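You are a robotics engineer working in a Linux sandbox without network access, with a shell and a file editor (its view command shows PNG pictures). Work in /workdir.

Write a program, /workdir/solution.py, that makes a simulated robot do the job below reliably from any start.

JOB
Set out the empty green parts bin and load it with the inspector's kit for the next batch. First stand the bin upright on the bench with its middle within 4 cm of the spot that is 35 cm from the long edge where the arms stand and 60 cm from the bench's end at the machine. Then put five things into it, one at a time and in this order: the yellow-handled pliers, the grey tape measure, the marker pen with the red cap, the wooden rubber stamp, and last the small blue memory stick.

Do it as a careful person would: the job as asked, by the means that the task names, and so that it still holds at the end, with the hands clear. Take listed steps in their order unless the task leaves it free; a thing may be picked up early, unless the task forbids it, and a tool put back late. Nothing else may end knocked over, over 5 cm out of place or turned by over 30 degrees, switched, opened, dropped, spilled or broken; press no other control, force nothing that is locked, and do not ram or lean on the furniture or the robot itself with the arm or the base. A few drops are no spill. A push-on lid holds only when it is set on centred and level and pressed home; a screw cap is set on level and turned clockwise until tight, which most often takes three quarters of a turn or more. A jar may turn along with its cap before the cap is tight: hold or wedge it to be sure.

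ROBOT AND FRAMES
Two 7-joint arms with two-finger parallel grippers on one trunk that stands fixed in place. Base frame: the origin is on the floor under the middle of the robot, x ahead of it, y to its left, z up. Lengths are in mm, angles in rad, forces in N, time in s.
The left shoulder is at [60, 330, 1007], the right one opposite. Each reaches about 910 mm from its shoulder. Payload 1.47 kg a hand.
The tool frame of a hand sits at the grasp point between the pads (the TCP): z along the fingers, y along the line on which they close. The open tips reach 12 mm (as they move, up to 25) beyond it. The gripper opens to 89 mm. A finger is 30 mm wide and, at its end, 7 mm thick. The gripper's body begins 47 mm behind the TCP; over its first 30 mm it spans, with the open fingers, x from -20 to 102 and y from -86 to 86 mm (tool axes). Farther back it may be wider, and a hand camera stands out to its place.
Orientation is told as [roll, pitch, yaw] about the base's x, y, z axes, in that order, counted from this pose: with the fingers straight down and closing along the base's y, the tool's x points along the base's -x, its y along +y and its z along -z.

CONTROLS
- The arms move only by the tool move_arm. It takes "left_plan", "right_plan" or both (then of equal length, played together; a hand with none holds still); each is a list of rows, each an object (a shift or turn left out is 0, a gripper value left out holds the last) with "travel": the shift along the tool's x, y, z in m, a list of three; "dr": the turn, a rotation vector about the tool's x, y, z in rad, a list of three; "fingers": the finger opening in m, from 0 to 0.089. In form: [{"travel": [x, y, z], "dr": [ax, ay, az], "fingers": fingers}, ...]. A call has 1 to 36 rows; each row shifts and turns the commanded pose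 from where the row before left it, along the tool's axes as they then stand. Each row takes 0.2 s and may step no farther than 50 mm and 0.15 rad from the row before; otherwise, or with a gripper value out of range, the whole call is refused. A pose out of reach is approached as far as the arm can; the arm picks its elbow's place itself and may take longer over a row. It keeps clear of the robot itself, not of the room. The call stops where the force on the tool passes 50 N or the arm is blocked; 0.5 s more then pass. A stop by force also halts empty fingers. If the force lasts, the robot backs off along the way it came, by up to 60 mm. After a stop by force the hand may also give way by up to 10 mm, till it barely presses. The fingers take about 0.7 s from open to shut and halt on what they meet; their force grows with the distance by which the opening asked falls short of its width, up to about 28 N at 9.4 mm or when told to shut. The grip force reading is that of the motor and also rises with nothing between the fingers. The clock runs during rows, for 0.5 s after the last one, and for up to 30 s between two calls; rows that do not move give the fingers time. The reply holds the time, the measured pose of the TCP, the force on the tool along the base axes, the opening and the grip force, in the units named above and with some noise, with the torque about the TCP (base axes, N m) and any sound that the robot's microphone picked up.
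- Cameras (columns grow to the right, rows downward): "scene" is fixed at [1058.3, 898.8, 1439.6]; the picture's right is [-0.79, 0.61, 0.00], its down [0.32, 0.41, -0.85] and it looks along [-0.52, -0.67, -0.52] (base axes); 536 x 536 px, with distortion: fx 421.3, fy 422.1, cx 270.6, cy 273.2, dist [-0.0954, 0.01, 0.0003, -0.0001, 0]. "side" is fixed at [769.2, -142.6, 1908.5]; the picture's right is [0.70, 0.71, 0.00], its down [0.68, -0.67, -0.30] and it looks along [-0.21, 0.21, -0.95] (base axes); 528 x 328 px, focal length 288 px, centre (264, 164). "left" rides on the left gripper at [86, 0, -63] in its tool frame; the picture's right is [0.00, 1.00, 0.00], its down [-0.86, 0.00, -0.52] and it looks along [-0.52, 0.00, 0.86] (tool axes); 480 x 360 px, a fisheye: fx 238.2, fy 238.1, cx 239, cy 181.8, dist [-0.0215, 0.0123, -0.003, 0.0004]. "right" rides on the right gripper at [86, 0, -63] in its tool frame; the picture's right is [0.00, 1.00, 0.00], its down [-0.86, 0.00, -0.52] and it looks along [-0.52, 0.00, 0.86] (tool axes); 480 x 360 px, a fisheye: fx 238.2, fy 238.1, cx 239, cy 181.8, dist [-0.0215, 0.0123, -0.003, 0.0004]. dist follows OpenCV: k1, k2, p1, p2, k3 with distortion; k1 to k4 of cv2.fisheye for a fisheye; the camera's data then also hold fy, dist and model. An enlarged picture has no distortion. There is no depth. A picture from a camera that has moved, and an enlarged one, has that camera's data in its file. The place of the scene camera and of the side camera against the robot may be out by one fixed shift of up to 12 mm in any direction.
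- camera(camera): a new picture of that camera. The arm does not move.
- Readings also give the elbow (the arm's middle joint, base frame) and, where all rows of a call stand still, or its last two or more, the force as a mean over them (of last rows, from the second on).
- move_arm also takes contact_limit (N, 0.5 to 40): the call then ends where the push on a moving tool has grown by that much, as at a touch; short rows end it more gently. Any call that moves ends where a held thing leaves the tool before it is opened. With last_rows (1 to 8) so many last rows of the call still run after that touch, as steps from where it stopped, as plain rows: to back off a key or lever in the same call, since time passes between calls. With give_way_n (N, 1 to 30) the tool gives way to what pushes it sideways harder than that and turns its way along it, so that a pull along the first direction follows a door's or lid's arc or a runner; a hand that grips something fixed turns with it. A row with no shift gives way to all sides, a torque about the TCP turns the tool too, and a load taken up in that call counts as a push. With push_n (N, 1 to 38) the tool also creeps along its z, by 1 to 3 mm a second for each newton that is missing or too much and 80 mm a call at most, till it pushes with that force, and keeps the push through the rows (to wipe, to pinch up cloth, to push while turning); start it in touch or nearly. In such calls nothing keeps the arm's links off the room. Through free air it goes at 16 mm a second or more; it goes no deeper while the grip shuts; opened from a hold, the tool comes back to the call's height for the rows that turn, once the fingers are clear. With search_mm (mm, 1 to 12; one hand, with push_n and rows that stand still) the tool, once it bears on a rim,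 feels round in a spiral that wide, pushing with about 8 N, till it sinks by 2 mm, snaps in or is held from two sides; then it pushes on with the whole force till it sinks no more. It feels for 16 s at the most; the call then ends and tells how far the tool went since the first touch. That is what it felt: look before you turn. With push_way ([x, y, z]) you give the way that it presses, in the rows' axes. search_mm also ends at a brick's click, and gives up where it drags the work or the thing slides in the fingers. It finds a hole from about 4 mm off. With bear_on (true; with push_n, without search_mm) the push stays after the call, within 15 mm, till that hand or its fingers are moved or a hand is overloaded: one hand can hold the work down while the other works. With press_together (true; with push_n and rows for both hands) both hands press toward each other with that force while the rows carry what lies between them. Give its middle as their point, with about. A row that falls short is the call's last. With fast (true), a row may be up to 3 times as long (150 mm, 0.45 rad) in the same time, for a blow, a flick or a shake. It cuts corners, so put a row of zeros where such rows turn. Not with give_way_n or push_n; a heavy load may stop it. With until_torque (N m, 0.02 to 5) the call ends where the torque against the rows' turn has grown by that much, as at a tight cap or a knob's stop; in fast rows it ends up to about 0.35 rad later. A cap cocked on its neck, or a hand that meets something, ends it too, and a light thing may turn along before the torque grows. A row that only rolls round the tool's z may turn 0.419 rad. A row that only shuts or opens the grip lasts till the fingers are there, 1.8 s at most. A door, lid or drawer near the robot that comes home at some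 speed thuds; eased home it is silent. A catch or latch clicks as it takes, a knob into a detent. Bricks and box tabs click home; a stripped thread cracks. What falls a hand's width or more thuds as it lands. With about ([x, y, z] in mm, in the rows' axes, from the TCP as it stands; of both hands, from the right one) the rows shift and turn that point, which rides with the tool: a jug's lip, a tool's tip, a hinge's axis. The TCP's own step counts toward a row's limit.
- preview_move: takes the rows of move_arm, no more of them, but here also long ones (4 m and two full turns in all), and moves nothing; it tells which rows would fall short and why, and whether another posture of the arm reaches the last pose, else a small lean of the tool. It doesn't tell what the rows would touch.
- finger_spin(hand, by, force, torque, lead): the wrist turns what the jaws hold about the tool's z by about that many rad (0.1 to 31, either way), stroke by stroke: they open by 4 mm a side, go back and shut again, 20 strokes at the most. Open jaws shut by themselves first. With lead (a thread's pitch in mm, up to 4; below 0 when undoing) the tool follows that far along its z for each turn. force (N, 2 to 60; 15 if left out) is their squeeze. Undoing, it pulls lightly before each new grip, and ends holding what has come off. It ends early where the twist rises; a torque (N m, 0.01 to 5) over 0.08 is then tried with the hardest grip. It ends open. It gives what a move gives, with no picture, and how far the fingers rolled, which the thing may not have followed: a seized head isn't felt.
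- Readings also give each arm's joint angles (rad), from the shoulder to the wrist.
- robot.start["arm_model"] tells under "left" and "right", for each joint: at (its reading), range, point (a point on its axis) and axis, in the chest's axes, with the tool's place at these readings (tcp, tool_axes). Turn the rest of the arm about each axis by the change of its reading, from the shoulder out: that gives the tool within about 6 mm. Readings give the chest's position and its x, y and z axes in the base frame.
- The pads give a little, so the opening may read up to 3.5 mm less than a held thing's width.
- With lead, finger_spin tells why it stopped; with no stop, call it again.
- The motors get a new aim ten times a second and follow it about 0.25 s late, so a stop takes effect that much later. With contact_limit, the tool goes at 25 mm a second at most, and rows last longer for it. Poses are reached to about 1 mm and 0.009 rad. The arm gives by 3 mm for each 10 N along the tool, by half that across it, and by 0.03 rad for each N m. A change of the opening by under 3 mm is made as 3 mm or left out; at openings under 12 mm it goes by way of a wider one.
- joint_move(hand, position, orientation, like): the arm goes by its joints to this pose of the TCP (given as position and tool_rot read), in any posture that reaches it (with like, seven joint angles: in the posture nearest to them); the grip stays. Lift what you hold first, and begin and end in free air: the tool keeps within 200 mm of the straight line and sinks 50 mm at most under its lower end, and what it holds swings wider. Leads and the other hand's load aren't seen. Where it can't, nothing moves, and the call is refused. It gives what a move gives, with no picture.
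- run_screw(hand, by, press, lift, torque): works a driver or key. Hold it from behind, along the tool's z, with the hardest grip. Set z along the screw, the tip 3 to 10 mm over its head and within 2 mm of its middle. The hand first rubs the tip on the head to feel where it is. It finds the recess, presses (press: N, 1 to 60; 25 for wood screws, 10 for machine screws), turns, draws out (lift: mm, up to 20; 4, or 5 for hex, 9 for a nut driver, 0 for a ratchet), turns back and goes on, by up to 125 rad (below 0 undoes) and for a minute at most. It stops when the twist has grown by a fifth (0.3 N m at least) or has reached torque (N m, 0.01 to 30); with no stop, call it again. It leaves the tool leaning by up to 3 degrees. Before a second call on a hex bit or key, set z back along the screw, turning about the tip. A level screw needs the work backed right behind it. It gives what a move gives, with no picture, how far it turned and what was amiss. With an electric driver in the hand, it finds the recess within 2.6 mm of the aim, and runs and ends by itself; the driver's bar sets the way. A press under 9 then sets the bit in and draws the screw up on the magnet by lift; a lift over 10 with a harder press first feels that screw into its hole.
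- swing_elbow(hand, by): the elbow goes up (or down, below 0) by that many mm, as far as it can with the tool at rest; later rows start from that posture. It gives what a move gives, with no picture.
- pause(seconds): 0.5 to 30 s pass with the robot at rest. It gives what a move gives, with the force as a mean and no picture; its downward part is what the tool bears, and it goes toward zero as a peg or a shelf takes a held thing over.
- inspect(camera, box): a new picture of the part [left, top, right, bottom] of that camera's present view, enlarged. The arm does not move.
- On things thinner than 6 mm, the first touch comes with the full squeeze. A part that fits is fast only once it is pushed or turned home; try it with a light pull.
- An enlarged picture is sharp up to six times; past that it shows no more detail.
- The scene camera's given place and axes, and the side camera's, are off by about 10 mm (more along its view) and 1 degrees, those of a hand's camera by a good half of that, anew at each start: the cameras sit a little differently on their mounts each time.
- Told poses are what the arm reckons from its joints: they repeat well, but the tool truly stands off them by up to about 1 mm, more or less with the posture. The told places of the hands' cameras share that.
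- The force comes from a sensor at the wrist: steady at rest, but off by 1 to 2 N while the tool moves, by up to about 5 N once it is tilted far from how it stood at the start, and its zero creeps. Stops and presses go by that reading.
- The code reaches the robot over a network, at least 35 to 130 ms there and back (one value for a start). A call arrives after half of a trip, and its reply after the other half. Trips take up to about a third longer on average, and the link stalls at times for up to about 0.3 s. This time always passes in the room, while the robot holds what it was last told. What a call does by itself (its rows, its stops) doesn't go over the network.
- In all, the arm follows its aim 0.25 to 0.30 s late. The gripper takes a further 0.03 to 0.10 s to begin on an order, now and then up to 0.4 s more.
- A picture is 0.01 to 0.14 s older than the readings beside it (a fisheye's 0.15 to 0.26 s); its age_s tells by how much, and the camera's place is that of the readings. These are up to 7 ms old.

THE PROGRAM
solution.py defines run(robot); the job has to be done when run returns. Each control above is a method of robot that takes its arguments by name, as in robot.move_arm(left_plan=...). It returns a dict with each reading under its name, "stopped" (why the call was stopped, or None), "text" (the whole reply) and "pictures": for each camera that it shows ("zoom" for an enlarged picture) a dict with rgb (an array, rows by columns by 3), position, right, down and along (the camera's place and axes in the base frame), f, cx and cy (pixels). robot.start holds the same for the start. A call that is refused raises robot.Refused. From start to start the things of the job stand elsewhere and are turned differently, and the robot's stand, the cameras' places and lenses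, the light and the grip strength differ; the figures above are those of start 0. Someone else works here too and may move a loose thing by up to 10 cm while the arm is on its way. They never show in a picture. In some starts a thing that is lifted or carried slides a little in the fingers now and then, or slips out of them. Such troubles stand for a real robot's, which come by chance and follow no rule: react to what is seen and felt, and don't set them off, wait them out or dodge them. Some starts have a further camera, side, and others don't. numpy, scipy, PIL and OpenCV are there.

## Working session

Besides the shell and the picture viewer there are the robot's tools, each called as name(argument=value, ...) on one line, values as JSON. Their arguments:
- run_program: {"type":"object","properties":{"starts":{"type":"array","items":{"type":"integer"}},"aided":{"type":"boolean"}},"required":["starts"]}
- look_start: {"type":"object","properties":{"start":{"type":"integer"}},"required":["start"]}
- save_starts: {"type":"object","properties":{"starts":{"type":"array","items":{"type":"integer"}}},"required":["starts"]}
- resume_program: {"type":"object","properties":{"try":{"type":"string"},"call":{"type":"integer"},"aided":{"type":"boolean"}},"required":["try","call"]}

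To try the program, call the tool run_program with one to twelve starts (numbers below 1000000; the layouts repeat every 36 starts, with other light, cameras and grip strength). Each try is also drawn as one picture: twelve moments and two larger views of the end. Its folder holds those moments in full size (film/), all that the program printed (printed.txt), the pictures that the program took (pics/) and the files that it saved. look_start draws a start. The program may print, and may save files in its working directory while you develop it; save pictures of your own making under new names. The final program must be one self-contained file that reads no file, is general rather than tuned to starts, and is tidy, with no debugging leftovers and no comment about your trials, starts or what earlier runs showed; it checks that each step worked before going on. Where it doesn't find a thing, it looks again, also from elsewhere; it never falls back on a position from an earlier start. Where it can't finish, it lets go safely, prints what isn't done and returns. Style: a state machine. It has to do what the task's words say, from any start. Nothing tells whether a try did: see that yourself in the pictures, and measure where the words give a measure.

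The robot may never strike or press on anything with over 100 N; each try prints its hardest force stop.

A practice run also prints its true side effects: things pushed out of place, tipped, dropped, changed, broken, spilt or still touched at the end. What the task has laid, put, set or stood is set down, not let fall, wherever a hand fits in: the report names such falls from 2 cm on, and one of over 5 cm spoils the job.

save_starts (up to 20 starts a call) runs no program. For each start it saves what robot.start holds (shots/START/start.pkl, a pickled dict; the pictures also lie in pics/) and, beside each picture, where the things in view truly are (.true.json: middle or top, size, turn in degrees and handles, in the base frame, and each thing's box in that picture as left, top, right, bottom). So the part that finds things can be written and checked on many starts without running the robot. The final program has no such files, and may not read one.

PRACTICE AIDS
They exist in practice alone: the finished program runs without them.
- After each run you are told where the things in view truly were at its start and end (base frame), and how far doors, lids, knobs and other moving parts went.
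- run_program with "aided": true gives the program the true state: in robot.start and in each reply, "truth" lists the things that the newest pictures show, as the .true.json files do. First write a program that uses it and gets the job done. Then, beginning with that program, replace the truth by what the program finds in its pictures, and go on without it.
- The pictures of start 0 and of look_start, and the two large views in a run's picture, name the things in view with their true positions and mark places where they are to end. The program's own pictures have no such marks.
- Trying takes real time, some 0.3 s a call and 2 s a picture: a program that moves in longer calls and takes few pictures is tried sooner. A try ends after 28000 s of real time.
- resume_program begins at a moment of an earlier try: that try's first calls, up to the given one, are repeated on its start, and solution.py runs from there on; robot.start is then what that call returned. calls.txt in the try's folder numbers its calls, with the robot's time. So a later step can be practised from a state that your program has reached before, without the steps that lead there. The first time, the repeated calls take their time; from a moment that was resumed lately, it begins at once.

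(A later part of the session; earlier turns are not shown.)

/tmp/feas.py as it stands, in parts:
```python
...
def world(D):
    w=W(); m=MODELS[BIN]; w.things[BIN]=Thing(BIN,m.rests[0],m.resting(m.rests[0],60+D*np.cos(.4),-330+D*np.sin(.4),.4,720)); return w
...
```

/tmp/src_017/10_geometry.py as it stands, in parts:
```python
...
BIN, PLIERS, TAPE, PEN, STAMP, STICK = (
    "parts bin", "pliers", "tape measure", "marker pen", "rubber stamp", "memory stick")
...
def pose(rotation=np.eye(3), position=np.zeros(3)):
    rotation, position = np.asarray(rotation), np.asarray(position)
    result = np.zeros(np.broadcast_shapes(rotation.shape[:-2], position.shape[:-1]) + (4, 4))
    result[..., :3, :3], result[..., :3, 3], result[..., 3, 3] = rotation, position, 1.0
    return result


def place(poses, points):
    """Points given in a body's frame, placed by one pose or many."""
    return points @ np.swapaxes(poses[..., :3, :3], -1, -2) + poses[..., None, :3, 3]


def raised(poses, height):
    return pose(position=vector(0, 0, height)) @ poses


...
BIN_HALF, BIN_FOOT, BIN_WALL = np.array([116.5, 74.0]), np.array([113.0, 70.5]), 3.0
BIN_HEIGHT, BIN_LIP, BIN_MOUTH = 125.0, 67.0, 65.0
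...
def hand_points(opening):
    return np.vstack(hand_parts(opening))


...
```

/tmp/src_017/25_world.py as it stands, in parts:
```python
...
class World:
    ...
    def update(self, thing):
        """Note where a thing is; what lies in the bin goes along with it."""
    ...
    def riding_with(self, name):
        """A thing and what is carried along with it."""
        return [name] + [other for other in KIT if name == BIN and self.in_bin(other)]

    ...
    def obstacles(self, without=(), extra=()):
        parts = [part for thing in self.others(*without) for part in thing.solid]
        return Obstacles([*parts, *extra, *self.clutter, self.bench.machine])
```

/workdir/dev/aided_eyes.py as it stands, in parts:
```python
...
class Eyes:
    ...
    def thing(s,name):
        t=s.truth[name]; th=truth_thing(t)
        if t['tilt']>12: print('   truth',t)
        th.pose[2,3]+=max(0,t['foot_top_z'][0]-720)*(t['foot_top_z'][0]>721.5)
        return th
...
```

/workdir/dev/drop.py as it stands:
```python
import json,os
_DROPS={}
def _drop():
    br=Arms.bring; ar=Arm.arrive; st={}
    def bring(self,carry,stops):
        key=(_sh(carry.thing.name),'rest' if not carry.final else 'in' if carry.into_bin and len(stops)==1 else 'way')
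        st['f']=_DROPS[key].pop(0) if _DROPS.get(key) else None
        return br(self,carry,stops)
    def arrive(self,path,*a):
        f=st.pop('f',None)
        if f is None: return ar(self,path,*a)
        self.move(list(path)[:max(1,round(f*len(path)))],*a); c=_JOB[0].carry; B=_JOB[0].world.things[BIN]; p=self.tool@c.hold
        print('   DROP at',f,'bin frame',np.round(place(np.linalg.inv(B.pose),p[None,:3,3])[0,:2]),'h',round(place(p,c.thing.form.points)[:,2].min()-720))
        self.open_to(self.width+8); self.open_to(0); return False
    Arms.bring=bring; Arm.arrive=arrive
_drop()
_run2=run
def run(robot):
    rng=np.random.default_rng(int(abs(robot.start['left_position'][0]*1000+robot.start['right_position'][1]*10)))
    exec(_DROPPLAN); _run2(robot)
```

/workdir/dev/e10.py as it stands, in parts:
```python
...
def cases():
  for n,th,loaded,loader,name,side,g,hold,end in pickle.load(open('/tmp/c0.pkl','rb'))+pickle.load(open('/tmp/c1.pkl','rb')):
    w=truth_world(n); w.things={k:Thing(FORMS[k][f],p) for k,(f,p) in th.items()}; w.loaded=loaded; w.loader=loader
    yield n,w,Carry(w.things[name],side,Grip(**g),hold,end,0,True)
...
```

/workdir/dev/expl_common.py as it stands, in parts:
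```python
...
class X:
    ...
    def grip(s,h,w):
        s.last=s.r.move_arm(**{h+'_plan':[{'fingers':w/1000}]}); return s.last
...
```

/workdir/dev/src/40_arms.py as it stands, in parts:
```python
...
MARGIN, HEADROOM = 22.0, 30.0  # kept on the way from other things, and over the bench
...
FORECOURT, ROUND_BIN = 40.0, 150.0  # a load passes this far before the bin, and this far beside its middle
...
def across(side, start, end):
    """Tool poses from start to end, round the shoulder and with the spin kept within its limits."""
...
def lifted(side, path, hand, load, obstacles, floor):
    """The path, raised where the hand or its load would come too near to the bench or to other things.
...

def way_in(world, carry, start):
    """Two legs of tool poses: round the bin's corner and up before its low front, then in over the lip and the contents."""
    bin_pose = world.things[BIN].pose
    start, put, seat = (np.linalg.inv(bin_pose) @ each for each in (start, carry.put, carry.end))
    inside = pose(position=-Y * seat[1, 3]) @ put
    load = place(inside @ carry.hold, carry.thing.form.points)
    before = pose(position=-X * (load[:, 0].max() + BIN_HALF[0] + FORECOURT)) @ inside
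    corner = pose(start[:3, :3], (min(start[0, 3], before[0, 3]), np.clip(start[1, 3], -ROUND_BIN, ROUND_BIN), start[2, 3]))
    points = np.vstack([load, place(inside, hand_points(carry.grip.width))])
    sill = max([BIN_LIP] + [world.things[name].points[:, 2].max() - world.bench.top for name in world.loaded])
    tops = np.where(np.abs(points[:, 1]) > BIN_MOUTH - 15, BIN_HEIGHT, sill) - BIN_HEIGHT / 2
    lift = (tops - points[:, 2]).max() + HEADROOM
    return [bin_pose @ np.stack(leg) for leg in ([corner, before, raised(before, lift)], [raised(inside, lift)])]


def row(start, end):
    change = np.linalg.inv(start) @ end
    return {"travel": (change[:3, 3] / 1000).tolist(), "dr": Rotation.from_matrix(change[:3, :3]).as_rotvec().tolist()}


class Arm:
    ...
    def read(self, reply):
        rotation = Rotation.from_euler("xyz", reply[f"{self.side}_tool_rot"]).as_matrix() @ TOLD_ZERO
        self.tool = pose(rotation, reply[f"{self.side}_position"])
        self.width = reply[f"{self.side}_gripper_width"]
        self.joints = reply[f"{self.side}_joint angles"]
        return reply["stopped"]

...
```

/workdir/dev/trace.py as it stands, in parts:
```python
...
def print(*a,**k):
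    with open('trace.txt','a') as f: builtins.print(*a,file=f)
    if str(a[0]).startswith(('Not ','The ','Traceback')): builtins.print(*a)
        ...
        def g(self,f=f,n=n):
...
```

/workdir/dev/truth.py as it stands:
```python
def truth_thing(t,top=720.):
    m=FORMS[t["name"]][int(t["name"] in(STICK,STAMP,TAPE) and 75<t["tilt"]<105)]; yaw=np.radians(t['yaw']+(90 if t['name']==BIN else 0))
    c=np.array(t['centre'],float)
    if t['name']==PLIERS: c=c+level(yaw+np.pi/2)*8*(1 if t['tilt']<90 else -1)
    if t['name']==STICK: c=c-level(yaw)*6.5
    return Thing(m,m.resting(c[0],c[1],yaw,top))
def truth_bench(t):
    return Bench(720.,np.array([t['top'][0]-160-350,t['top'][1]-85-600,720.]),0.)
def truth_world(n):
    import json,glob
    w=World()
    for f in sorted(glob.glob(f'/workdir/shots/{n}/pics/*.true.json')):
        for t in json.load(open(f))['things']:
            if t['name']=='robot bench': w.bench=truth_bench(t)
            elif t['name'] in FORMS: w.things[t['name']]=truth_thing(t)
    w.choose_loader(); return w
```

run_program(starts=[200,203,1,12], aided=true)

```text
start 200: the program ran to its end; ended at 499 s after 258 calls; force stops 0; side effects: none; picture: runs/021_start200/film.png
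truly, at the start (base frame, mm): parts bin middle [774.0, 263.0, 782.0], turned 79.0 degrees; robot bench top [1000.0, 135.0, 720.0], turned -180.0 degrees; pliers middle [562.0, -58.0, 728.0], turned -144.0 degrees; tape measure middle [829.0, -276.0, 753.0], turned 107.0 degrees; marker pen middle [643.0, -308.0, 729.0], turned -24.0 degrees; rubber stamp middle [574.0, 92.0, 759.0], turned 44.0 degrees; memory stick middle [719.0, -136.0, 724.0], turned -97.0 degrees
truly, at the end (base frame, mm): parts bin middle [816.0, 40.0, 782.0], turned -70.0 degrees; robot bench top [1000.0, 135.0, 720.0], turned -180.0 degrees; pliers middle [817.0, 66.0, 732.0], turned 177.0 degrees; tape measure middle [764.0, -9.0, 757.0], turned -21.0 degrees; marker pen middle [840.0, 52.0, 746.0], turned 54.0 degrees; rubber stamp middle [744.0, 34.0, 763.0], turned 169.0 degrees; memory stick middle [809.0, 46.0, 744.0], turned -122.0 degrees
The bin stands on its spot, with the kit in it.

start 203: the program ran to its end; ended at 470 s after 236 calls; force stops 0; side effects: none; picture: runs/021_start203/film.png
truly, at the start (base frame, mm): parts bin middle [842.0, 102.0, 782.0], turned 11.0 degrees; robot bench top [1000.0, 35.0, 720.0], turned 180.0 degrees; pliers middle [613.0, -163.0, 728.0], turned -97.0 degrees; tape measure middle [805.0, -225.0, 753.0], turned -8.0 degrees; marker pen middle [660.0, -385.0, 729.0], turned -89.0 degrees; rubber stamp middle [545.0, -84.0, 759.0], turned 86.0 degrees; memory stick middle [700.0, -200.0, 724.0], turned 180.0 degrees
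truly, at the end (base frame, mm): parts bin middle [832.0, -50.0, 782.0], turned -76.0 degrees; robot bench top [1000.0, 35.0, 720.0], turned 180.0 degrees; pliers middle [831.0, -28.0, 732.0], turned 171.0 degrees; tape measure middle [775.0, -92.0, 757.0], turned -27.0 degrees; marker pen middle [851.0, -33.0, 747.0], turned 52.0 degrees; rubber stamp middle [759.0, -52.0, 774.0], turned 169.0 degrees; memory stick middle [818.0, -42.0, 744.0], turned -129.0 degrees
The bin stands on its spot, with the kit in it.

start 1: the program ran to its end; ended at 487 s after 259 calls; force stops 0; side effects: none; picture: runs/021_start1/film.png
truly, at the start (base frame, mm): parts bin middle [820.0, 72.0, 782.0], turned -3.0 degrees; robot bench top [1050.0, 35.0, 720.0], turned 180.0 degrees; pliers middle [593.0, -132.0, 728.0], turned 126.0 degrees; tape measure middle [899.0, -256.0, 753.0], turned 67.0 degrees; marker pen middle [736.0, -307.0, 729.0], turned -99.0 degrees; rubber stamp middle [591.0, 17.0, 759.0], turned -26.0 degrees; memory stick middle [774.0, -204.0, 724.0], turned -12.0 degrees
truly, at the end (base frame, mm): parts bin middle [867.0, -56.0, 782.0], turned -77.0 degrees; robot bench top [1050.0, 35.0, 720.0], turned 180.0 degrees; pliers middle [882.0, -39.0, 732.0], turned 160.0 degrees; tape measure middle [809.0, -97.0, 757.0], turned -28.0 degrees; marker pen middle [885.0, -37.0, 748.0], turned -122.0 degrees; rubber stamp middle [795.0, -49.0, 763.0], turned -29.0 degrees; memory stick middle [854.0, -27.0, 741.0], turned 60.0 degrees
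The bin stands on its spot, with the kit in it.

start 12: the program ran to its end; ended at 399 s after 195 calls; force stops 0; side effects: none; picture: runs/021_start12/film.png
truly, at the start (base frame, mm): parts bin middle [750.0, 235.0, 782.0], turned -90.0 degrees; robot bench top [1000.0, 35.0, 720.0], turned -180.0 degrees; pliers middle [632.0, -131.0, 728.0], turned 93.0 degrees; tape measure middle [809.0, -237.0, 753.0], turned 78.0 degrees; marker pen middle [630.0, -305.0, 729.0], turned 122.0 degrees; rubber stamp middle [561.0, 23.0, 759.0], turned 133.0 degrees; memory stick middle [743.0, -210.0, 724.0], turned -173.0 degrees
truly, at the end (base frame, mm): parts bin middle [833.0, -53.0, 782.0], turned -76.0 degrees; robot bench top [1000.0, 35.0, 720.0], turned -180.0 degrees; pliers middle [851.0, -35.0, 732.0], turned 161.0 degrees; tape measure middle [774.0, -94.0, 757.0], turned -27.0 degrees; marker pen middle [838.0, -31.0, 746.0], turned -127.0 degrees; rubber stamp middle [761.0, -45.0, 763.0], turned 153.0 degrees; memory stick middle [817.0, -39.0, 745.0], turned -128.0 degrees
The bin stands on its spot, with the kit in it.
```

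```bash
cd /workdir/runs; sed -n '/pliers f0 right w50 final=True/,$p' 021_start203/trace.txt | cut -c1-170; sed -n '/pliers f0 right w50 final=True/,/measure/p' 021_start200/trace.txt | cut -c1-170;  sed -n '/pliers f0 right w50 final=True/,/measure/p' 021_start12/trace.txt | cut -c1-170
```

```text
[206s #95] plan->APPROACH pliers f0 right w50 final=True cost 2.8 from [ 621. -162.  730.] to [847. -43. 746.] cpu0
   see14 pliers f0 0.95 (rival 0.61) [ 622. -165.  730.] moved 2.7 0.00  err(0.7,-1.1,-0) tilt1
[224s #105] grasp->CARRY width 50.0 off [-0.  -0.2 -3.6] cpu0
   NOT ARRIVED [848. -57. 917.] [768. -74. 928.] [0.325, 1.185, 0.695, 0.497, 2.018, -0.885, -1.791]
[236s #111] transport->DIVERT width 50.0 off [-78.5 -21.7 162.1] cpu0
[236s #111] divert->CARRY pliers f0 right w50 final=True cost 7.6 from [ 622. -165.  730.] to [830. -38. 748.] cpu0
   let go at [-0.4  0.4 -3.9] w 49.6
   see18 pliers f0 0.95 (rival 0.62) [829. -35. 733.] moved 2.7 0.06 in err(-0.6,0.9,1) tilt1
   see18 bin f0 1.01 (rival 0.76) [830. -51. 785.] moved 0.3 0.00  err(-2.3,-1.2,0) tilt0
[269s #127] plan->APPROACH measure f0 right w32 final=True cost 0.8 from [ 809. -262.  756.] to [772. -92. 760.] cpu0
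   see19 measure f0 0.99 (rival 0.12) [ 809. -263.  756.] moved 0.7 0.00  err(0.2,-0.6,-0) tilt1
[286s #137] grasp->CARRY width 31.9 off [-0.2 -0.6 -0.4] cpu0
   let go at [ 0.8 -0.1  0.5] w 31.9
   see22 measure f0 0.85 (rival 0.55) [773. -92. 759.] moved 0.2 0.00 in err(-1.8,0.1,-0) tilt1
   see22 bin f0 1.01 (rival 0.00) [829. -51. 785.] moved 0.7 0.00  err(-2.9,-1.4,-0) tilt0
[318s #154] plan->APPROACH pen f0 right w17 final=True cost 2.0 from [ 662. -385.  732.] to [848. -32. 753.] cpu0
   see23 pen f0 0.94 (rival 0.71) [ 661. -383.  732.] moved 2.2 0.01  err(0.5,2.1,0) tilt0
[340s #165] grasp->CARRY width 16.7 off [-0.4  0.3 -2.9] cpu0
   let go at [ 0.4 -0.  -3.2] w 16.7
   see26 pen f0 0.90 (rival 0.69) [849. -33. 749.] moved 1.3 0.02 in err(-2.0,0.4,-0) tilt8
   see26 bin f0 1.00 (rival 0.81) [830. -51. 785.] moved 0.8 0.00  err(-2.2,-1.3,0) tilt0
[374s #183] plan->APPROACH stamp f0 right w32 final=True cost 13.7 from [545. -83. 762.] to [758. -45. 779.] cpu1
   see27 stamp f0 0.97 (rival 0.00) [544. -84. 762.] moved 0.9 0.01  err(-1.1,-0.1,-0) tilt0
[391s #193] grasp->CARRY width 31.2 off [0.3 0.3 0.5] cpu0
   let go at [-0.4 -0.3 -2.7] w 31.2
   see30 stamp f0 0.77 (rival 0.41) [762. -45. 765.] moved 3.9 0.01 in err(2.5,6.8,1) tilt16 BAD
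   see30 bin f0 1.01 (rival 0.03) [829. -51. 785.] moved 0.5 0.00  err(-2.7,-1.3,0) tilt0
[421s #209] plan->APPROACH stick f0 right w18 final=True cost 4.8 from [ 707. -200.  727.] to [822. -38. 759.] cpu0
   see31 stick f0 0.98 (rival 0.00) [ 704. -200.  727.] moved 2.6 0.03  err(-2.0,-0.0,1) tilt0
[438s #219] grasp->CARRY width 18.1 off [-0.2  0.1 -3.7] cpu0
   let go at [ 0.7 -0.1 -3.5] w 18.1
   see34 stick f0 0.94 (rival 0.00) [821. -37. 744.] moved 1.9 0.11 in err(-1.5,-0.1,-2) tilt7
   see34 bin f0 1.00 (rival 0.75) [830. -51. 785.] moved 0.3 0.00  err(-2.4,-1.2,-0) tilt0
[465s #235] plan->FINISH  cpu0
The bin stands on its spot, with the kit in it.
[470s #236] finish->DONE bin [829.6 -51.2 785.4] spot [841.  -45.3 722.9] loaded 5 cpu0
[197s #90] plan->APPROACH pliers f0 right w50 final=True cost 2.8 from [569. -63. 727.] to [832.  50. 744.] cpu0
   see14 pliers f0 0.96 (rival 0.57) [567. -65. 727.] moved 2.9 0.00  err(0.7,-1.0,0) tilt1
[221s #103] grasp->CARRY width 50.0 off [ 0.2  0.3 -0.4] cpu0
   NOT ARRIVED [834.  36. 914.] [740.   3. 923.] [0.387, 1.309, 1.264, 0.433, 1.475, -1.004, -1.801]
[231s #109] transport->DIVERT width 48.4 off [-92.1 -37.6 160.2] cpu0
[231s #109] divert->CARRY pliers f0 right w50 final=True cost 8.5 from [567. -65. 727.] to [815.  53. 745.] cpu0
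   let go at [ 0.8  1.  -2. ] w 48.4
   see18 pliers f0 0.95 (rival 0.62) [816.  58. 730.] moved 4.1 0.04 in err(-0.2,0.0,0) tilt1
   see18 bin f0 0.99 (rival 0.76) [815.  39. 782.] moved 1.6 0.01  err(-0.8,-1.3,0) tilt0
[264s #125] plan->APPROACH measure f0 right w71 final=False cost 4.0 from [ 830. -275.  753.] to [ 822. -276.  753.] cpu2
[133s #54] plan->APPROACH pliers f0 right w50 final=True cost 3.9 from [ 623. -133.  729.] to [847. -47. 745.] cpu0
   see10 pliers f0 0.88 (rival 0.59) [ 623. -131.  729.] moved 2.3 0.00  err(-1.1,0.7,0) tilt1
[158s #66] grasp->CARRY width 49.9 off [ 0.6  0.3 -2. ] cpu0
   let go at [-0.4  0.4 -3.2] w 49.5
   see13 pliers f0 0.92 (rival 0.61) [848. -43. 732.] moved 3.3 0.01 in err(-0.6,-0.7,1) tilt1
   see13 bin f0 0.98 (rival 0.79) [830. -55. 784.] moved 0.9 0.00  err(-2.3,-1.5,-0) tilt0
[191s #83] plan->APPROACH measure f0 right w71 final=False cost 7.5 from [ 810. -238.  755.] to [ 625. -160.  755.] cpu2
```

```bash
cd /workdir/runs; awk '$1>=100 && $1<=120' 021_start203/joints.txt; echo; awk '$1>=100 && $1<=112' 021_start200/joints.txt; echo;  awk '$1>=64 && $1<=74' 021_start12/joints.txt; cat ../dev/kin.py | head -80
```

```text
100 right [ 622. -161.  852.] spin 1.15 lean [ 0.76 -0.1   0.  ] [-0.634, 0.639, 0.824, 1.932, 0.503, 0.653, -1.789]
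101 right [ 622. -163.  852.] spin 1.16 lean [ 0.77 -0.1   0.  ] [-0.646, 0.648, 0.829, 1.927, 0.504, 0.665, -1.805]
102 right [ 621. -164.  759.] spin 1.15 lean [ 0.76 -0.1   0.  ] [-0.579, 0.855, 0.757, 1.908, 0.466, 0.513, -1.888]
103 right [ 623. -163.  743.] spin 1.16 lean [ 0.76 -0.1   0.  ] [-0.567, 0.895, 0.747, 1.892, 0.456, 0.492, -1.906]
104 right [ 622. -163.  748.] spin 1.16 lean [ 0.76 -0.09  0.  ] [-0.571, 0.887, 0.75, 1.895, 0.456, 0.497, -1.901]
105 right [ 622. -163.  748.] spin 1.16 lean [ 0.76 -0.09  0.  ] [-0.571, 0.885, 0.75, 1.895, 0.456, 0.503, -1.899]
106 right [ 622. -164.  768.] spin 1.16 lean [ 0.76 -0.09  0.  ] [-0.583, 0.838, 0.764, 1.906, 0.459, 0.531, -1.874]
107 right [ 596. -119.  918.] spin -0.91 lean [ 0.09 -0.8   0.  ] [0.33, 0.311, 0.367, 2.124, 1.513, -0.48, -0.527]
108 right [ 596. -119.  918.] spin -0.91 lean [ 0.09 -0.8   0.  ] [0.33, 0.311, 0.367, 2.126, 1.511, -0.48, -0.525]
110 right [767. -75. 927.] spin -0.88 lean [ 0.09 -0.8   0.  ] [0.323, 1.183, 0.693, 0.501, 2.021, -0.887, -1.792]
111 right [768. -74. 928.] spin -0.88 lean [ 0.09 -0.81  0.  ] [0.325, 1.185, 0.695, 0.497, 2.018, -0.885, -1.791]
112 right [767. -76. 932.] spin -0.88 lean [ 0.09 -0.8   0.  ] [0.302, 1.196, 0.815, 0.499, 1.904, -0.92, -1.782]
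113 right [ 595. -121.  918.] spin -0.82 lean [ 0.25 -0.81  0.  ] [0.03, 0.237, 0.55, 2.37, 0.808, -0.401, 0.058]
114 right [ 595. -121.  918.] spin -0.82 lean [ 0.25 -0.81  0.  ] [0.03, 0.237, 0.55, 2.37, 0.808, -0.401, 0.058]
116 right [834. -62. 918.] spin -0.78 lean [ 0.25 -0.81  0.  ] [0.686, 0.953, -0.476, 1.234, 0.88, 0.23, 0.227]
117 right [834. -62. 917.] spin -0.78 lean [ 0.24 -0.81  0.  ] [0.686, 0.953, -0.476, 1.236, 0.88, 0.229, 0.227]
119 right [830. -49. 779.] spin -0.79 lean [ 0.24 -0.81  0.  ] [0.578, 1.211, -0.25, 1.103, 0.92, 0.014, 0.12]
120 right [830. -48. 763.] spin -0.79 lean [ 0.24 -0.82  0.  ] [0.586, 1.262, -0.262, 1.058, 0.991, 0.01, 0.07]

100 right [569. -64. 756.] spin 0.15 lean [ 0.45 -0.62  0.  ] [-0.394, 1.052, 1.065, 2.25, 0.66, -0.749, -1.333]
101 right [569. -64. 743.] spin 0.15 lean [ 0.46 -0.62  0.  ] [-0.389, 1.089, 1.044, 2.241, 0.613, -0.756, -1.321]
102 right [568. -64. 748.] spin 0.15 lean [ 0.46 -0.62  0.  ] [-0.393, 1.073, 1.049, 2.246, 0.623, -0.747, -1.319]
103 right [569. -64. 748.] spin 0.15 lean [ 0.46 -0.62  0.  ] [-0.391, 1.07, 1.049, 2.244, 0.628, -0.744, -1.319]
104 right [569. -64. 768.] spin 0.15 lean [ 0.46 -0.62  0.  ] [-0.4, 0.997, 1.07, 2.262, 0.681, -0.71, -1.316]
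105 right [591. -55. 914.] spin -0.90 lean [ 0.19 -0.8   0.  ] [-0.309, 1.04, 1.438, 1.972, 1.154, -1.187, -0.85]
106 right [592. -55. 914.] spin -0.90 lean [ 0.19 -0.8   0.  ] [-0.309, 1.04, 1.438, 1.974, 1.154, -1.185, -0.85]
108 right [740.   3. 924.] spin -0.88 lean [ 0.2 -0.8  0. ] [0.304, 1.274, 1.253, 0.618, 1.447, -1.002, -1.686]
109 right [740.   3. 923.] spin -0.88 lean [ 0.19 -0.8   0.  ] [0.387, 1.309, 1.264, 0.433, 1.475, -1.004, -1.801]
110 right [740.   2. 932.] spin -0.88 lean [ 0.2 -0.8  0. ] [0.361, 1.272, 1.203, 0.496, 1.529, -0.997, -1.768]
111 right [591. -57. 914.] spin -0.79 lean [ 0.33 -0.78  0.  ] [-0.4, 0.763, 1.312, 2.122, 1.162, -0.813, -0.709]
112 right [591. -57. 914.] spin -0.79 lean [ 0.33 -0.78  0.  ] [-0.4, 0.763, 1.312, 2.122, 1.162, -0.813, -0.709]

64 right [ 624. -133.  743.] spin -1.85 lean [-0.77 -0.04  0.  ] [0.618, 1.058, -0.07, 1.171, -0.602, 1.388, 2.344]
65 right [ 623. -132.  748.] spin -1.86 lean [-0.76 -0.04  0.  ] [0.618, 1.045, -0.07, 1.178, -0.599, 1.389, 2.346]
66 right [ 624. -132.  748.] spin -1.86 lean [-0.77 -0.04  0.  ] [0.618, 1.045, -0.07, 1.178, -0.6, 1.389, 2.346]
67 right [ 623. -133.  768.] spin -1.86 lean [-0.76 -0.04  0.  ] [0.621, 1.005, -0.073, 1.192, -0.597, 1.408, 2.332]
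68 right [ 596. -124.  916.] spin -0.90 lean [ 0.09 -0.8   0.  ] [0.129, 0.166, 0.176, 2.197, -1.688, 0.164, 2.449]
69 right [ 596. -124.  916.] spin -0.90 lean [ 0.09 -0.8   0.  ] [0.129, 0.166, 0.176, 2.196, -1.688, 0.164, 2.449]
71 right [847. -60. 916.] spin -0.86 lean [ 0.09 -0.8   0.  ] [0.133, 0.99, 0.361, 1.065, -0.972, 0.445, 1.497]
72 right [848. -60. 915.] spin -0.86 lean [ 0.09 -0.8   0.  ] [0.131, 0.995, 0.361, 1.059, -0.97, 0.447, 1.494]
73 right [848. -60. 915.] spin -0.86 lean [ 0.09 -0.8   0.  ] [0.131, 0.995, 0.361, 1.059, -0.97, 0.445, 1.494]
import numpy as np
from scipy.spatial.transform import Rotation as Rot
DOWN=np.diag([-1.,1.,-1.])
def rpy_to_R(r): return Rot.from_euler('xyz',r).as_matrix()@DOWN
def R_to_rpy(R): return Rot.from_matrix(R@DOWN).as_euler('xyz')
def unit(v):
    v=np.asarray(v,float); return v/np.linalg.norm(v)
def rows_between(p0,R0,p1,R1,fingers=None,step=45.,turn=0.14):
    rv=Rot.from_matrix(R0.T@R1).as_rotvec()
    n=max(1,int(np.ceil(max(np.linalg.norm(p1-p0)/step,np.linalg.norm(rv)/turn))))
    rows=[];R=R0.copy();dR=Rot.from_rotvec(rv/n).as_matrix()
    for i in range(n):
        row={'travel':[float(x) for x in R.T@(p1-p0)/n/1000],'dr':[float(x) for x in rv/n]}
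        if fingers is not None: row['fingers']=fingers/1000
        rows.append(row);R=R@dR
    return rows
def look_R(z,xhint):
    z=unit(z);x=np.asarray(xhint,float);x=unit(x-z*(x@z));return np.column_stack([x,np.cross(z,x),z])
def skew(a): return np.array([[0,-a[2],a[1]],[a[2],0,-a[0]],[-a[1],a[0],0]])
class Arm:
    def __init__(s,start,h):
        m=start['arm_model'][h]; C=np.array(start['chest axes']).T; c=np.array(start['chest position'])
        C=np.eye(3)
        s.q0=np.array(m['at']); s.rng=np.array(m['range']); s.P=np.array(m['point'])@C.T+c
        s.A=np.array([unit(a) for a in m['axis']])@C.T; s.tcp=C@np.array(m['tcp'])+c
        s.Rt=C@np.array(m['tool_axes']).T
        s.K=[skew(a) for a in s.A]; s.K2=[k@k for k in s.K]; s.h=h
    def fk(s,q,full=False):
        R=np.eye(3);t=np.zeros(3);P=[];A=[]
        for i in range(7):
            P.append(R@s.P[i]+t);A.append(R@s.A[i])
            d=q[i]-s.q0[i];Ri=np.eye(3)+np.sin(d)*s.K[i]+(1-np.cos(d))*s.K2[i]
            t=t+R@(s.P[i]-Ri@s.P[i]);R=R@Ri
        p=R@s.tcp+t;Rt=R@s.Rt
        return (p,Rt,np.array(P),np.array(A)) if full else (p,Rt)
    def ik(s,p,R,q=None,n=100):
        if q is None:
            a=np.arctan2(p[1]-s.P[0][1],p[0]-s.P[0][0])*s.A[0][2]
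            q=np.array([a,0.5,0,1.7,0,1.0,0.])
        q=np.array(q,float)
        for it in range(n):
            pp,RR,P,A=s.fk(q,True)
            e=np.r_[(p-pp)/300,Rot.from_matrix(R@RR.T).as_rotvec()]
            J=np.vstack([np.cross(A,pp-P).T/300,A.T])
            Ji=J.T@np.linalg.inv(J@J.T+1e-4*np.eye(6))
            z=np.zeros(7);z[2]=-0.3*q[2]
            dq=Ji@e+(np.eye(7)-Ji@J)@z*(it<n-10)
            dq*=min(1,0.3/np.abs(dq).max())
            q=np.clip(q+dq,s.rng[:,0],s.rng[:,1])
            if np.abs(dq).max()<1e-4:break
        return q,np.linalg.norm(e[:3])*300,np.linalg.norm(e[3:])
SH={'left':np.array([60,330,1007.]),'right':np.array([60,-330,1007.])}
def tool_R(heading,tilt,side=0.,spin=0.):
    # fingers lean outward by tilt along heading; camera on the outer side
    return Rot.from_euler('ZXY',[heading,side,-tilt]).as_matrix()@np.diag([1.,-1,-1])@Rot.from_euler('z',spin).as_matrix()
def wrist_dist(h,p,R):
    z=R[:,2];F=p-247*z-SH[h];n=unit(F-z*(F@z));return np.linalg.norm(F-76*n)
```

```bash
cd /workdir/runs; python - <<'E'
import glob,re,numpy as np
for f in sorted(glob.glob('01[3-7]*/joints.txt')+glob.glob('021*/joints.txt')):
    rows=[]
    for l in open(f):
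        p=l.split(); q=eval(l[l.rindex('['):]); g=re.findall(r'\[([^\]]*)\]',l)
        rows.append((int(p[0]),p[1],np.array(g[0].split(),float),np.array(g[1].split(),float),q))
    neg=[r for r in rows if r[4][5]<0.0]
    if neg:
        runs=[]; 
        for r in neg:
            if runs and r[0]-runs[-1][-1][0]<=2: runs[-1].append(r)
            else: runs.append([r])
        print(f[:13],' ; '.join(f"#{x[0][0]}-{x[-1][0]} {x[0][1][0]} {x[0][2].astype(int)} lean{np.linalg.norm(x[0][3]):.2f} j6min {min(r[4][5] for r in x):.2f} j5max {max(abs(r[4][4]) for r in x):.1f}" for x in runs))
E
grep -c "NOT ARRIVED" 01[3-6]*/trace.txt | grep -v ":0" | tr '\n' ' '; grep -B1 "NOT ARRIVED" 01[3-6]*/trace.txt | grep -v "NOT ARRIVED\|left the tool\|^--" ; for r in 021_start200 021_start1 021_start12; do awk '$1>120' $r/joints.txt | awk '{gsub(/[][,]/," "); print}' | awk '$(NF-1)<0.5' | head -20; done
```

```text
014_start76/j #58-60 r [ 557 -158  744] lean0.77 j6min -0.01 j5max 0.8
015_start79/j #151-151 r [ 616 -325  748] lean0.55 j6min -0.00 j5max 0.5
015_start84/j #111-114 r [ 611 -149  801] lean0.58 j6min -0.07 j5max 1.1
015_start86/j #135-141 r [ 806 -228  816] lean1.10 j6min -0.93 j5max 0.7
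015_start88/j #202-206 r [ 666 -200  761] lean0.55 j6min -0.07 j5max 0.3
015_start90/j #117-127 r [ 580 -103  849] lean0.77 j6min -0.78 j5max 1.0 ; #172-176 r [ 608 -246  760] lean0.55 j6min -0.27 j5max 0.4 ; #229-233 r [ 689 -333  760] lean0.55 j6min -0.10 j5max 0.3
015_start95/j #228-232 r [ 696 -201  762] lean0.55 j6min -0.05 j5max 0.2
016_start100/ #295-299 r [ 634 -264  760] lean0.55 j6min -0.22 j5max 0.1 ; #343-345 r [ 692 -143  749] lean0.56 j6min -0.02 j5max 0.1
016_start108/ #98-101 r [ 816 -236  800] lean0.72 j6min -0.02 j5max 0.2
016_start109/ #114-119 r [ 651 -255  785] lean0.80 j6min -0.41 j5max 0.4
016_start110/ #195-197 r [ 622 -287  749] lean0.55 j6min -0.02 j5max 0.5 ; #212-215 r [ 685 -201  762] lean0.55 j6min -0.03 j5max 0.5 ; #262-264 r [ 663 -125  749] lean0.55 j6min -0.02 j5max 0.5
016_start111/ #181-185 r [ 708 -233  764] lean0.54 j6min -0.06 j5max 0.1
016_start112/ #60-63 r [ 557 -159  756] lean0.76 j6min -0.03 j5max 0.7
016_start113/ #118-128 r [ 569 -298  852] lean0.56 j6min -0.46 j5max 0.9 ; #134-144 r [ 568 -301  854] lean0.55 j6min -0.54 j5max 1.1
016_start114/ #124-135 r [ 564 -300  851] lean0.56 j6min -0.54 j5max 1.0
016_start115/ #127-129 r [ 616 -325  748] lean0.55 j6min -0.03 j5max 0.3
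016_start117/ #137-141 r [ 602 -295  762] lean0.54 j6min -0.14 j5max 0.3
016_start72/j #105-109 r [ 816 -242  817] lean0.79 j6min -0.15 j5max 0.1
021_start1/jo #90-91 r [ 630 -121  914] lean0.85 j6min -0.26 j5max 0.6 ; #168-170 r [ 631 -124  855] lean0.66 j6min -0.13 j5max 0.4 ; #217-227 r [ 758 -203  761] lean0.82 j6min -0.43 j5max 0.3
021_start200/ #93-112 r [570 -61 850] lean0.77 j6min -1.19 j5max 1.5 ; #182-189 r [ 618 -296  760] lean0.54 j6min -0.09 j5max 0.8
021_start203/ #107-114 r [ 596 -119  918] lean0.81 j6min -0.92 j5max 2.0 ; #216-220 r [ 696 -200  763] lean0.55 j6min -0.06 j5max 0.2
013_start38/trace.txt:1 013_start44/trace.txt:1 014_start72/trace.txt:4 014_start74/trace.txt:2 014_start76/trace.txt:2 015_start100/trace.txt:1 015_start91/trace.txt:1 016_start100/trace.txt:3 016_start110/trace.txt:2 016_start112/trace.txt:1 016_start113/trace.txt:1 016_start115/trace.txt:1 016_start72/trace.txt:1 121 right  818.  42. 861.  spin -0.77 lean   0.34 -0.78  0.     0.737  1.154  -0.435  1.026  0.824  0.213  0.3 
175 right   620. -296.  850.  spin -0.47 lean  -0.21 -0.51  0.     1.175  0.55  -1.009  2.257  0.641  0.168  0.136 
176 right   620. -296.  852.  spin -0.46 lean  -0.21 -0.5   0.     1.189  0.555  -1.028  2.25  0.63  0.185  0.143 
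177 right   620. -296.  852.  spin -0.46 lean  -0.21 -0.5   0.     1.189  0.555  -1.028  2.25  0.63  0.187  0.145 
178 right   620. -296.  852.  spin -0.46 lean  -0.21 -0.5   0.     1.189  0.555  -1.028  2.25  0.63  0.187  0.145 
180 right   620. -296.  852.  spin -0.46 lean  -0.21 -0.5   0.     1.189  0.555  -1.028  2.25  0.63  0.187  0.145 
181 right   618. -297.  852.  spin -0.48 lean  -0.23 -0.51  0.     1.21  0.565  -1.042  2.26  0.635  0.175  0.166 
182 right   618. -296.  760.  spin -0.48 lean  -0.22 -0.49  0.     0.845  0.674  -0.609  2.215  0.75  -0.045  0.084 
183 right   618. -297.  749.  spin -0.48 lean  -0.22 -0.5   0.     0.782  0.691  -0.538  2.206  0.756  -0.094  0.073 
184 right   618. -298.  752.  spin -0.48 lean  -0.22 -0.5   0.     0.787  0.682  -0.548  2.21  0.754  -0.087  0.073 
185 right   618. -298.  752.  spin -0.48 lean  -0.23 -0.51  0.     0.803  0.691  -0.559  2.21  0.756  -0.089  0.079 
186 right   618. -297.  771.  spin -0.48 lean  -0.23 -0.51  0.     0.88  0.658  -0.648  2.227  0.745  -0.038  0.089 
187 right  591. -55. 854.  spin 0.54 lean   0.31 -0.5   0.     0.353  0.351  0.14  2.229  0.14  -0.024  -0.688 
188 right  591. -55. 852.  spin 0.54 lean   0.31 -0.52  0.     0.379  0.354  0.115  2.234  0.133  -0.044  -0.679 
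189 right  591. -55. 852.  spin 0.54 lean   0.31 -0.52  0.     0.377  0.354  0.115  2.234  0.133  -0.044  -0.681 
243 right  630. -32. 863.  spin 0.58 lean   0.42 -0.43  0.     0.187  0.461  0.321  2.011  0.408  0.129  -1.019 
244 right  630. -32. 863.  spin 0.58 lean   0.42 -0.43  0.     0.188  0.463  0.321  2.011  0.408  0.129  -1.019 
121 right   830. -421.  756.  spin -0.78 lean  -0.63 -0.51  0.     0.236  1.166  -0.429  1.155  -0.648  0.489  1.571 
122 right   830. -421.  756.  spin -0.78 lean  -0.63 -0.51  0.     0.237  1.166  -0.429  1.155  -0.648  0.489  1.571 
123 right   829. -421.  754.  spin -0.78 lean  -0.63 -0.51  0.     0.237  1.168  -0.429  1.154  -0.648  0.489  1.573 
168 right   631. -124.  855.  spin 0.57 lean   0.25 -0.61  0.     0.297  0.38  0.113  2.222  0.377  -0.127  -0.915 
169 right   629. -124.  855.  spin 0.57 lean   0.24 -0.62  0.     0.323  0.375  0.091  2.231  0.377  -0.134  -0.913 
170 right   629. -124.  855.  spin 0.57 lean   0.24 -0.62  0.     0.323  0.375  0.089  2.231  0.377  -0.134  -0.913 
172 right  862. -70. 855.  spin 0.60 lean   0.24 -0.62  0.     0.375  1.159  -0.134  0.848  0.272  0.487  -0.75 
173 right  862. -69. 855.  spin 0.60 lean   0.24 -0.62  0.     0.375  1.159  -0.134  0.85  0.272  0.485  -0.75 
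175 right  859. -54. 784.  spin 0.59 lean   0.24 -0.62  0.     0.382  1.319  -0.117  0.756  0.258  0.414  -0.733 
176 right  860. -54. 770.  spin 0.59 lean   0.24 -0.62  0.     0.379  1.365  -0.115  0.71  0.255  0.414  -0.728 
177 right  860. -54. 770.  spin 0.59 lean   0.24 -0.62  0.     0.379  1.367  -0.115  0.71  0.253  0.414  -0.728 
178 right  860. -54. 769.  spin 0.59 lean   0.25 -0.61  0.     0.374  1.37  -0.108  0.703  0.257  0.417  -0.733 
191 right  592.  12. 814.  spin 0.68 lean   0.44 -0.15  0.     0.367  0.562  0.176  1.868  0.552  0.424  -1.225 
192 right  593.  12. 801.  spin 0.68 lean   0.45 -0.15  0.     0.351  0.592  0.194  1.861  0.567  0.405  -1.25 
193 right  592.  13. 801.  spin 0.68 lean   0.44 -0.15  0.     0.36  0.59  0.187  1.862  0.56  0.405  -1.236 
194 right  592.  13. 801.  spin 0.68 lean   0.44 -0.15  0.     0.361  0.59  0.185  1.862  0.56  0.405  -1.236 
195 right  592.  12. 822.  spin 0.68 lean   0.44 -0.15  0.     0.367  0.546  0.173  1.864  0.541  0.443  -1.206 
211 right   758. -200.  890.  spin -0.40 lean  -0.18 -0.8   0.     0.906  0.759  -0.759  1.826  0.279  0.03  0.424 
212 right   758. -201.  890.  spin -0.40 lean  -0.18 -0.8   0.     0.908  0.763  -0.763  1.824  0.279  0.031  0.426 
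213 right   758. -201.  890.  spin -0.40 lean  -0.18 -0.79  0.     0.908  0.763  -0.763  1.826  0.279  0.031  0.426 
125 right   600. -119.  868.  spin 0.62 lean   0.12 -0.44  0.     -0.429  0.403  0.801  2.131  -0.881  0.374  0.047 
126 right   600. -119.  867.  spin 0.62 lean   0.12 -0.44  0.     -0.429  0.403  0.799  2.131  -0.881  0.374  0.047 
140 right  557.  20. 901.  spin 0.21 lean   0.34 -0.32  0.     -0.319  0.476  0.951  2.037  -0.623  0.412  0.19 
141 right  557.  19. 901.  spin 0.21 lean   0.34 -0.32  0.     -0.319  0.478  0.951  2.035  -0.621  0.414  0.188 
142 right  557.  19. 901.  spin 0.21 lean   0.34 -0.32  0.     -0.319  0.478  0.951  2.035  -0.621  0.414  0.188 
144 right  557.  19. 901.  spin 0.21 lean   0.34 -0.32  0.     -0.319  0.478  0.951  2.035  -0.621  0.414  0.188 
145 right  558.  18. 902.  spin 0.26 lean   0.37 -0.3   0.     -0.365  0.51  0.995  2.026  -0.602  0.428  0.099 
146 right  558.  18. 813.  spin 0.27 lean   0.35 -0.3   0.     -0.14  0.628  0.702  2.032  -0.798  0.248  0.244 
147 right  558.  18. 802.  spin 0.27 lean   0.36 -0.3   0.     -0.106  0.642  0.658  2.03  -0.826  0.211  0.272 
148 right  558.  18. 801.  spin 0.27 lean   0.37 -0.3   0.     -0.122  0.654  0.674  2.028  -0.819  0.215  0.248 
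149 right  558.  18. 801.  spin 0.27 lean   0.37 -0.3   0.     -0.122  0.653  0.674  2.028  -0.819  0.215  0.248 
150 right  558.  18. 821.  spin 0.27 lean   0.37 -0.3   0.     -0.173  0.621  0.74  2.037  -0.77  0.257  0.211 
167 right   743. -211.  897.  spin -0.05 lean   0.06 -0.55  0.     -0.333  0.611  0.576  1.721  -0.768  0.426  0.583 
168 right   741. -211.  897.  spin -0.07 lean   0.06 -0.55  0.     -0.33  0.604  0.571  1.726  -0.771  0.424  0.597 
169 right   742. -210.  897.  spin -0.06 lean   0.06 -0.55  0.     -0.33  0.604  0.571  1.726  -0.771  0.424  0.597 
170 right   742. -210.  897.  spin -0.06 lean   0.06 -0.55  0.     -0.33  0.604  0.571  1.726  -0.771  0.424  0.597 
172 right   742. -210.  897.  spin -0.06 lean   0.06 -0.55  0.     -0.33  0.604  0.571  1.726  -0.771  0.424  0.597 
173 right   740. -212.  897.  spin -0.05 lean   0.06 -0.55  0.     -0.34  0.6  0.578  1.735  -0.766  0.419  0.583 
174 right   740. -211.  897.  spin -0.06 lean   0.07 -0.55  0.     -0.339  0.6  0.574  1.74  -0.77  0.407  0.59 
175 right   740. -211.  761.  spin -0.06 lean   0.06 -0.55  0.     -0.148  0.836  0.298  1.679  -1.035  0.182  0.857 
```

```bash
cd /workdir/dev; python - <<'E'
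s=open('src/40_arms.py').read()
a=s.index('def way_in'); b=s.index('def row(')
s=s[:a]+'''def way_in(world, carry, start):
    """Legs of tool poses that take a load to the bin's low front and in, just over the lip and the contents.

    A load that is too wide for the front goes straight over the walls.
    """
    bin_pose = world.things[BIN].pose
    start, put, seat = (np.linalg.inv(bin_pose) @ each for each in (start, carry.put, carry.end))
    inside = pose(position=-Y * seat[1, 3]) @ put
    load = place(inside @ carry.hold, carry.thing.form.points)
    points = np.vstack([load, place(inside, hand_points(carry.grip.width))])
    by_wall = np.abs(points[:, 1]) > BIN_MOUTH - 15
    sill = max([BIN_LIP] + [world.things[name].points[:, 2].max() - world.bench.top for name in world.loaded])
    lift = (np.where(by_wall, BIN_HEIGHT, sill) - BIN_HEIGHT / 2 - points[:, 2]).max() + HEADROOM
    before = pose(position=-X * (load[:, 0].max() + BIN_HALF[0] + FORECOURT)) @ inside
    corner = pose(start[:3, :3], (min(start[0, 3], before[0, 3]), np.clip(start[1, 3], -ROUND_BIN, ROUND_BIN), start[2, 3]))
    legs = [] if by_wall[:len(load)].any() else [[corner, before, raised(before, lift)]]
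    return [bin_pose @ np.stack(leg) for leg in (*legs, [raised(inside, lift)])]


'''+s[b:]
open('src/40_arms.py','w').write(s)
E
cat > e11.py <<'E'
import sys; sys.argv=['x']; exec(open('/workdir/dev/e10.py').read())
from collections import defaultdict
S=defaultdict(list)
for n,w,c in cases():
    ld=place(c.hold,c.thing.form.points); ob=w.obstacles(w.riding_with(c.thing.name)); hand=hand_points(float(c.grip.width)); B=w.things[BIN]
    st=raised(c.pick,20); H=lambda p:place(p,ld)[...,2].min(-1)-w.bench.top; legs=way_in(w,c,st); r=[len(legs)]
    for stops in legs:
        p=lifted(c.side,np.vstack([across(c.side,x,y) for x,y in zip([st,*stops],stops)]),hand,ld,ob,w.bench.top); st=p[-1]; h=H(p); r+=[h.mean(),h.max(),h[-1],len(p)]
    S[c.thing.name,len(legs)].append(r)
for k in S:
    a=np.array(S[k]); print(k,len(a)); print(np.percentile(a,(0,50,100),axis=0).round(1))
E
OMP_NUM_THREADS=1 python e11.py
cat > plan1.py <<'E'
_DROPPLAN='''
_DROPS.update({('pliers','in'):[rng.uniform(.1,.6)],('measure','way'):[rng.uniform(.3,1)],('pen','way'):[rng.uniform(.3,1)],('stamp','way'):[rng.uniform(.3,1)],('stick','way'):[rng.uniform(.3,1)]})
'''
E
./build.sh truth.py trace.py drop.py plan1.py
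```

```text
('pliers', 1) 36
[[  1.  115.1 156.2 155.   11. ]
 [  1.  134.5 168.3 156.9  17. ]
 [  1.  161.2 179.1 166.4  27. ]]
('tape measure', 2) 36
[[  2.   39.1  97.   97.   12.  105.3 107.  107.    6. ]
 [  2.   60.   97.   97.   22.5 105.3 107.  107.    6. ]
 [  2.   68.4  97.   97.   31.  105.3 107.  107.    6. ]]
('marker pen', 2) 36
[[  2.   40.6 100.  100.   14.  103.3 110.  100.    9. ]
 [  2.   52.4 100.  100.   19.  105.6 110.  100.    9. ]
 [  2.   83.4 131.4 114.4  35.  109.3 114.4 110.9  10. ]]
('rubber stamp', 2) 36
[[  2.   37.9 100.  100.   12.  106.7 110.  110.    6. ]
 [  2.   42.6 100.  100.   17.  108.3 110.  110.    6. ]
 [  2.   51.  100.  100.   30.  108.3 110.  110.    6. ]]
('memory stick', 2) 36
[[  2.   41.7 111.  111.   11.  116.  121.  111.    8. ]
 [  2.   47.3 111.  111.   14.  117.2 121.  111.    8. ]
 [  2.   65.1 111.  111.   22.  117.3 121.  111.    8. ]]
2008 ../solution.py
```

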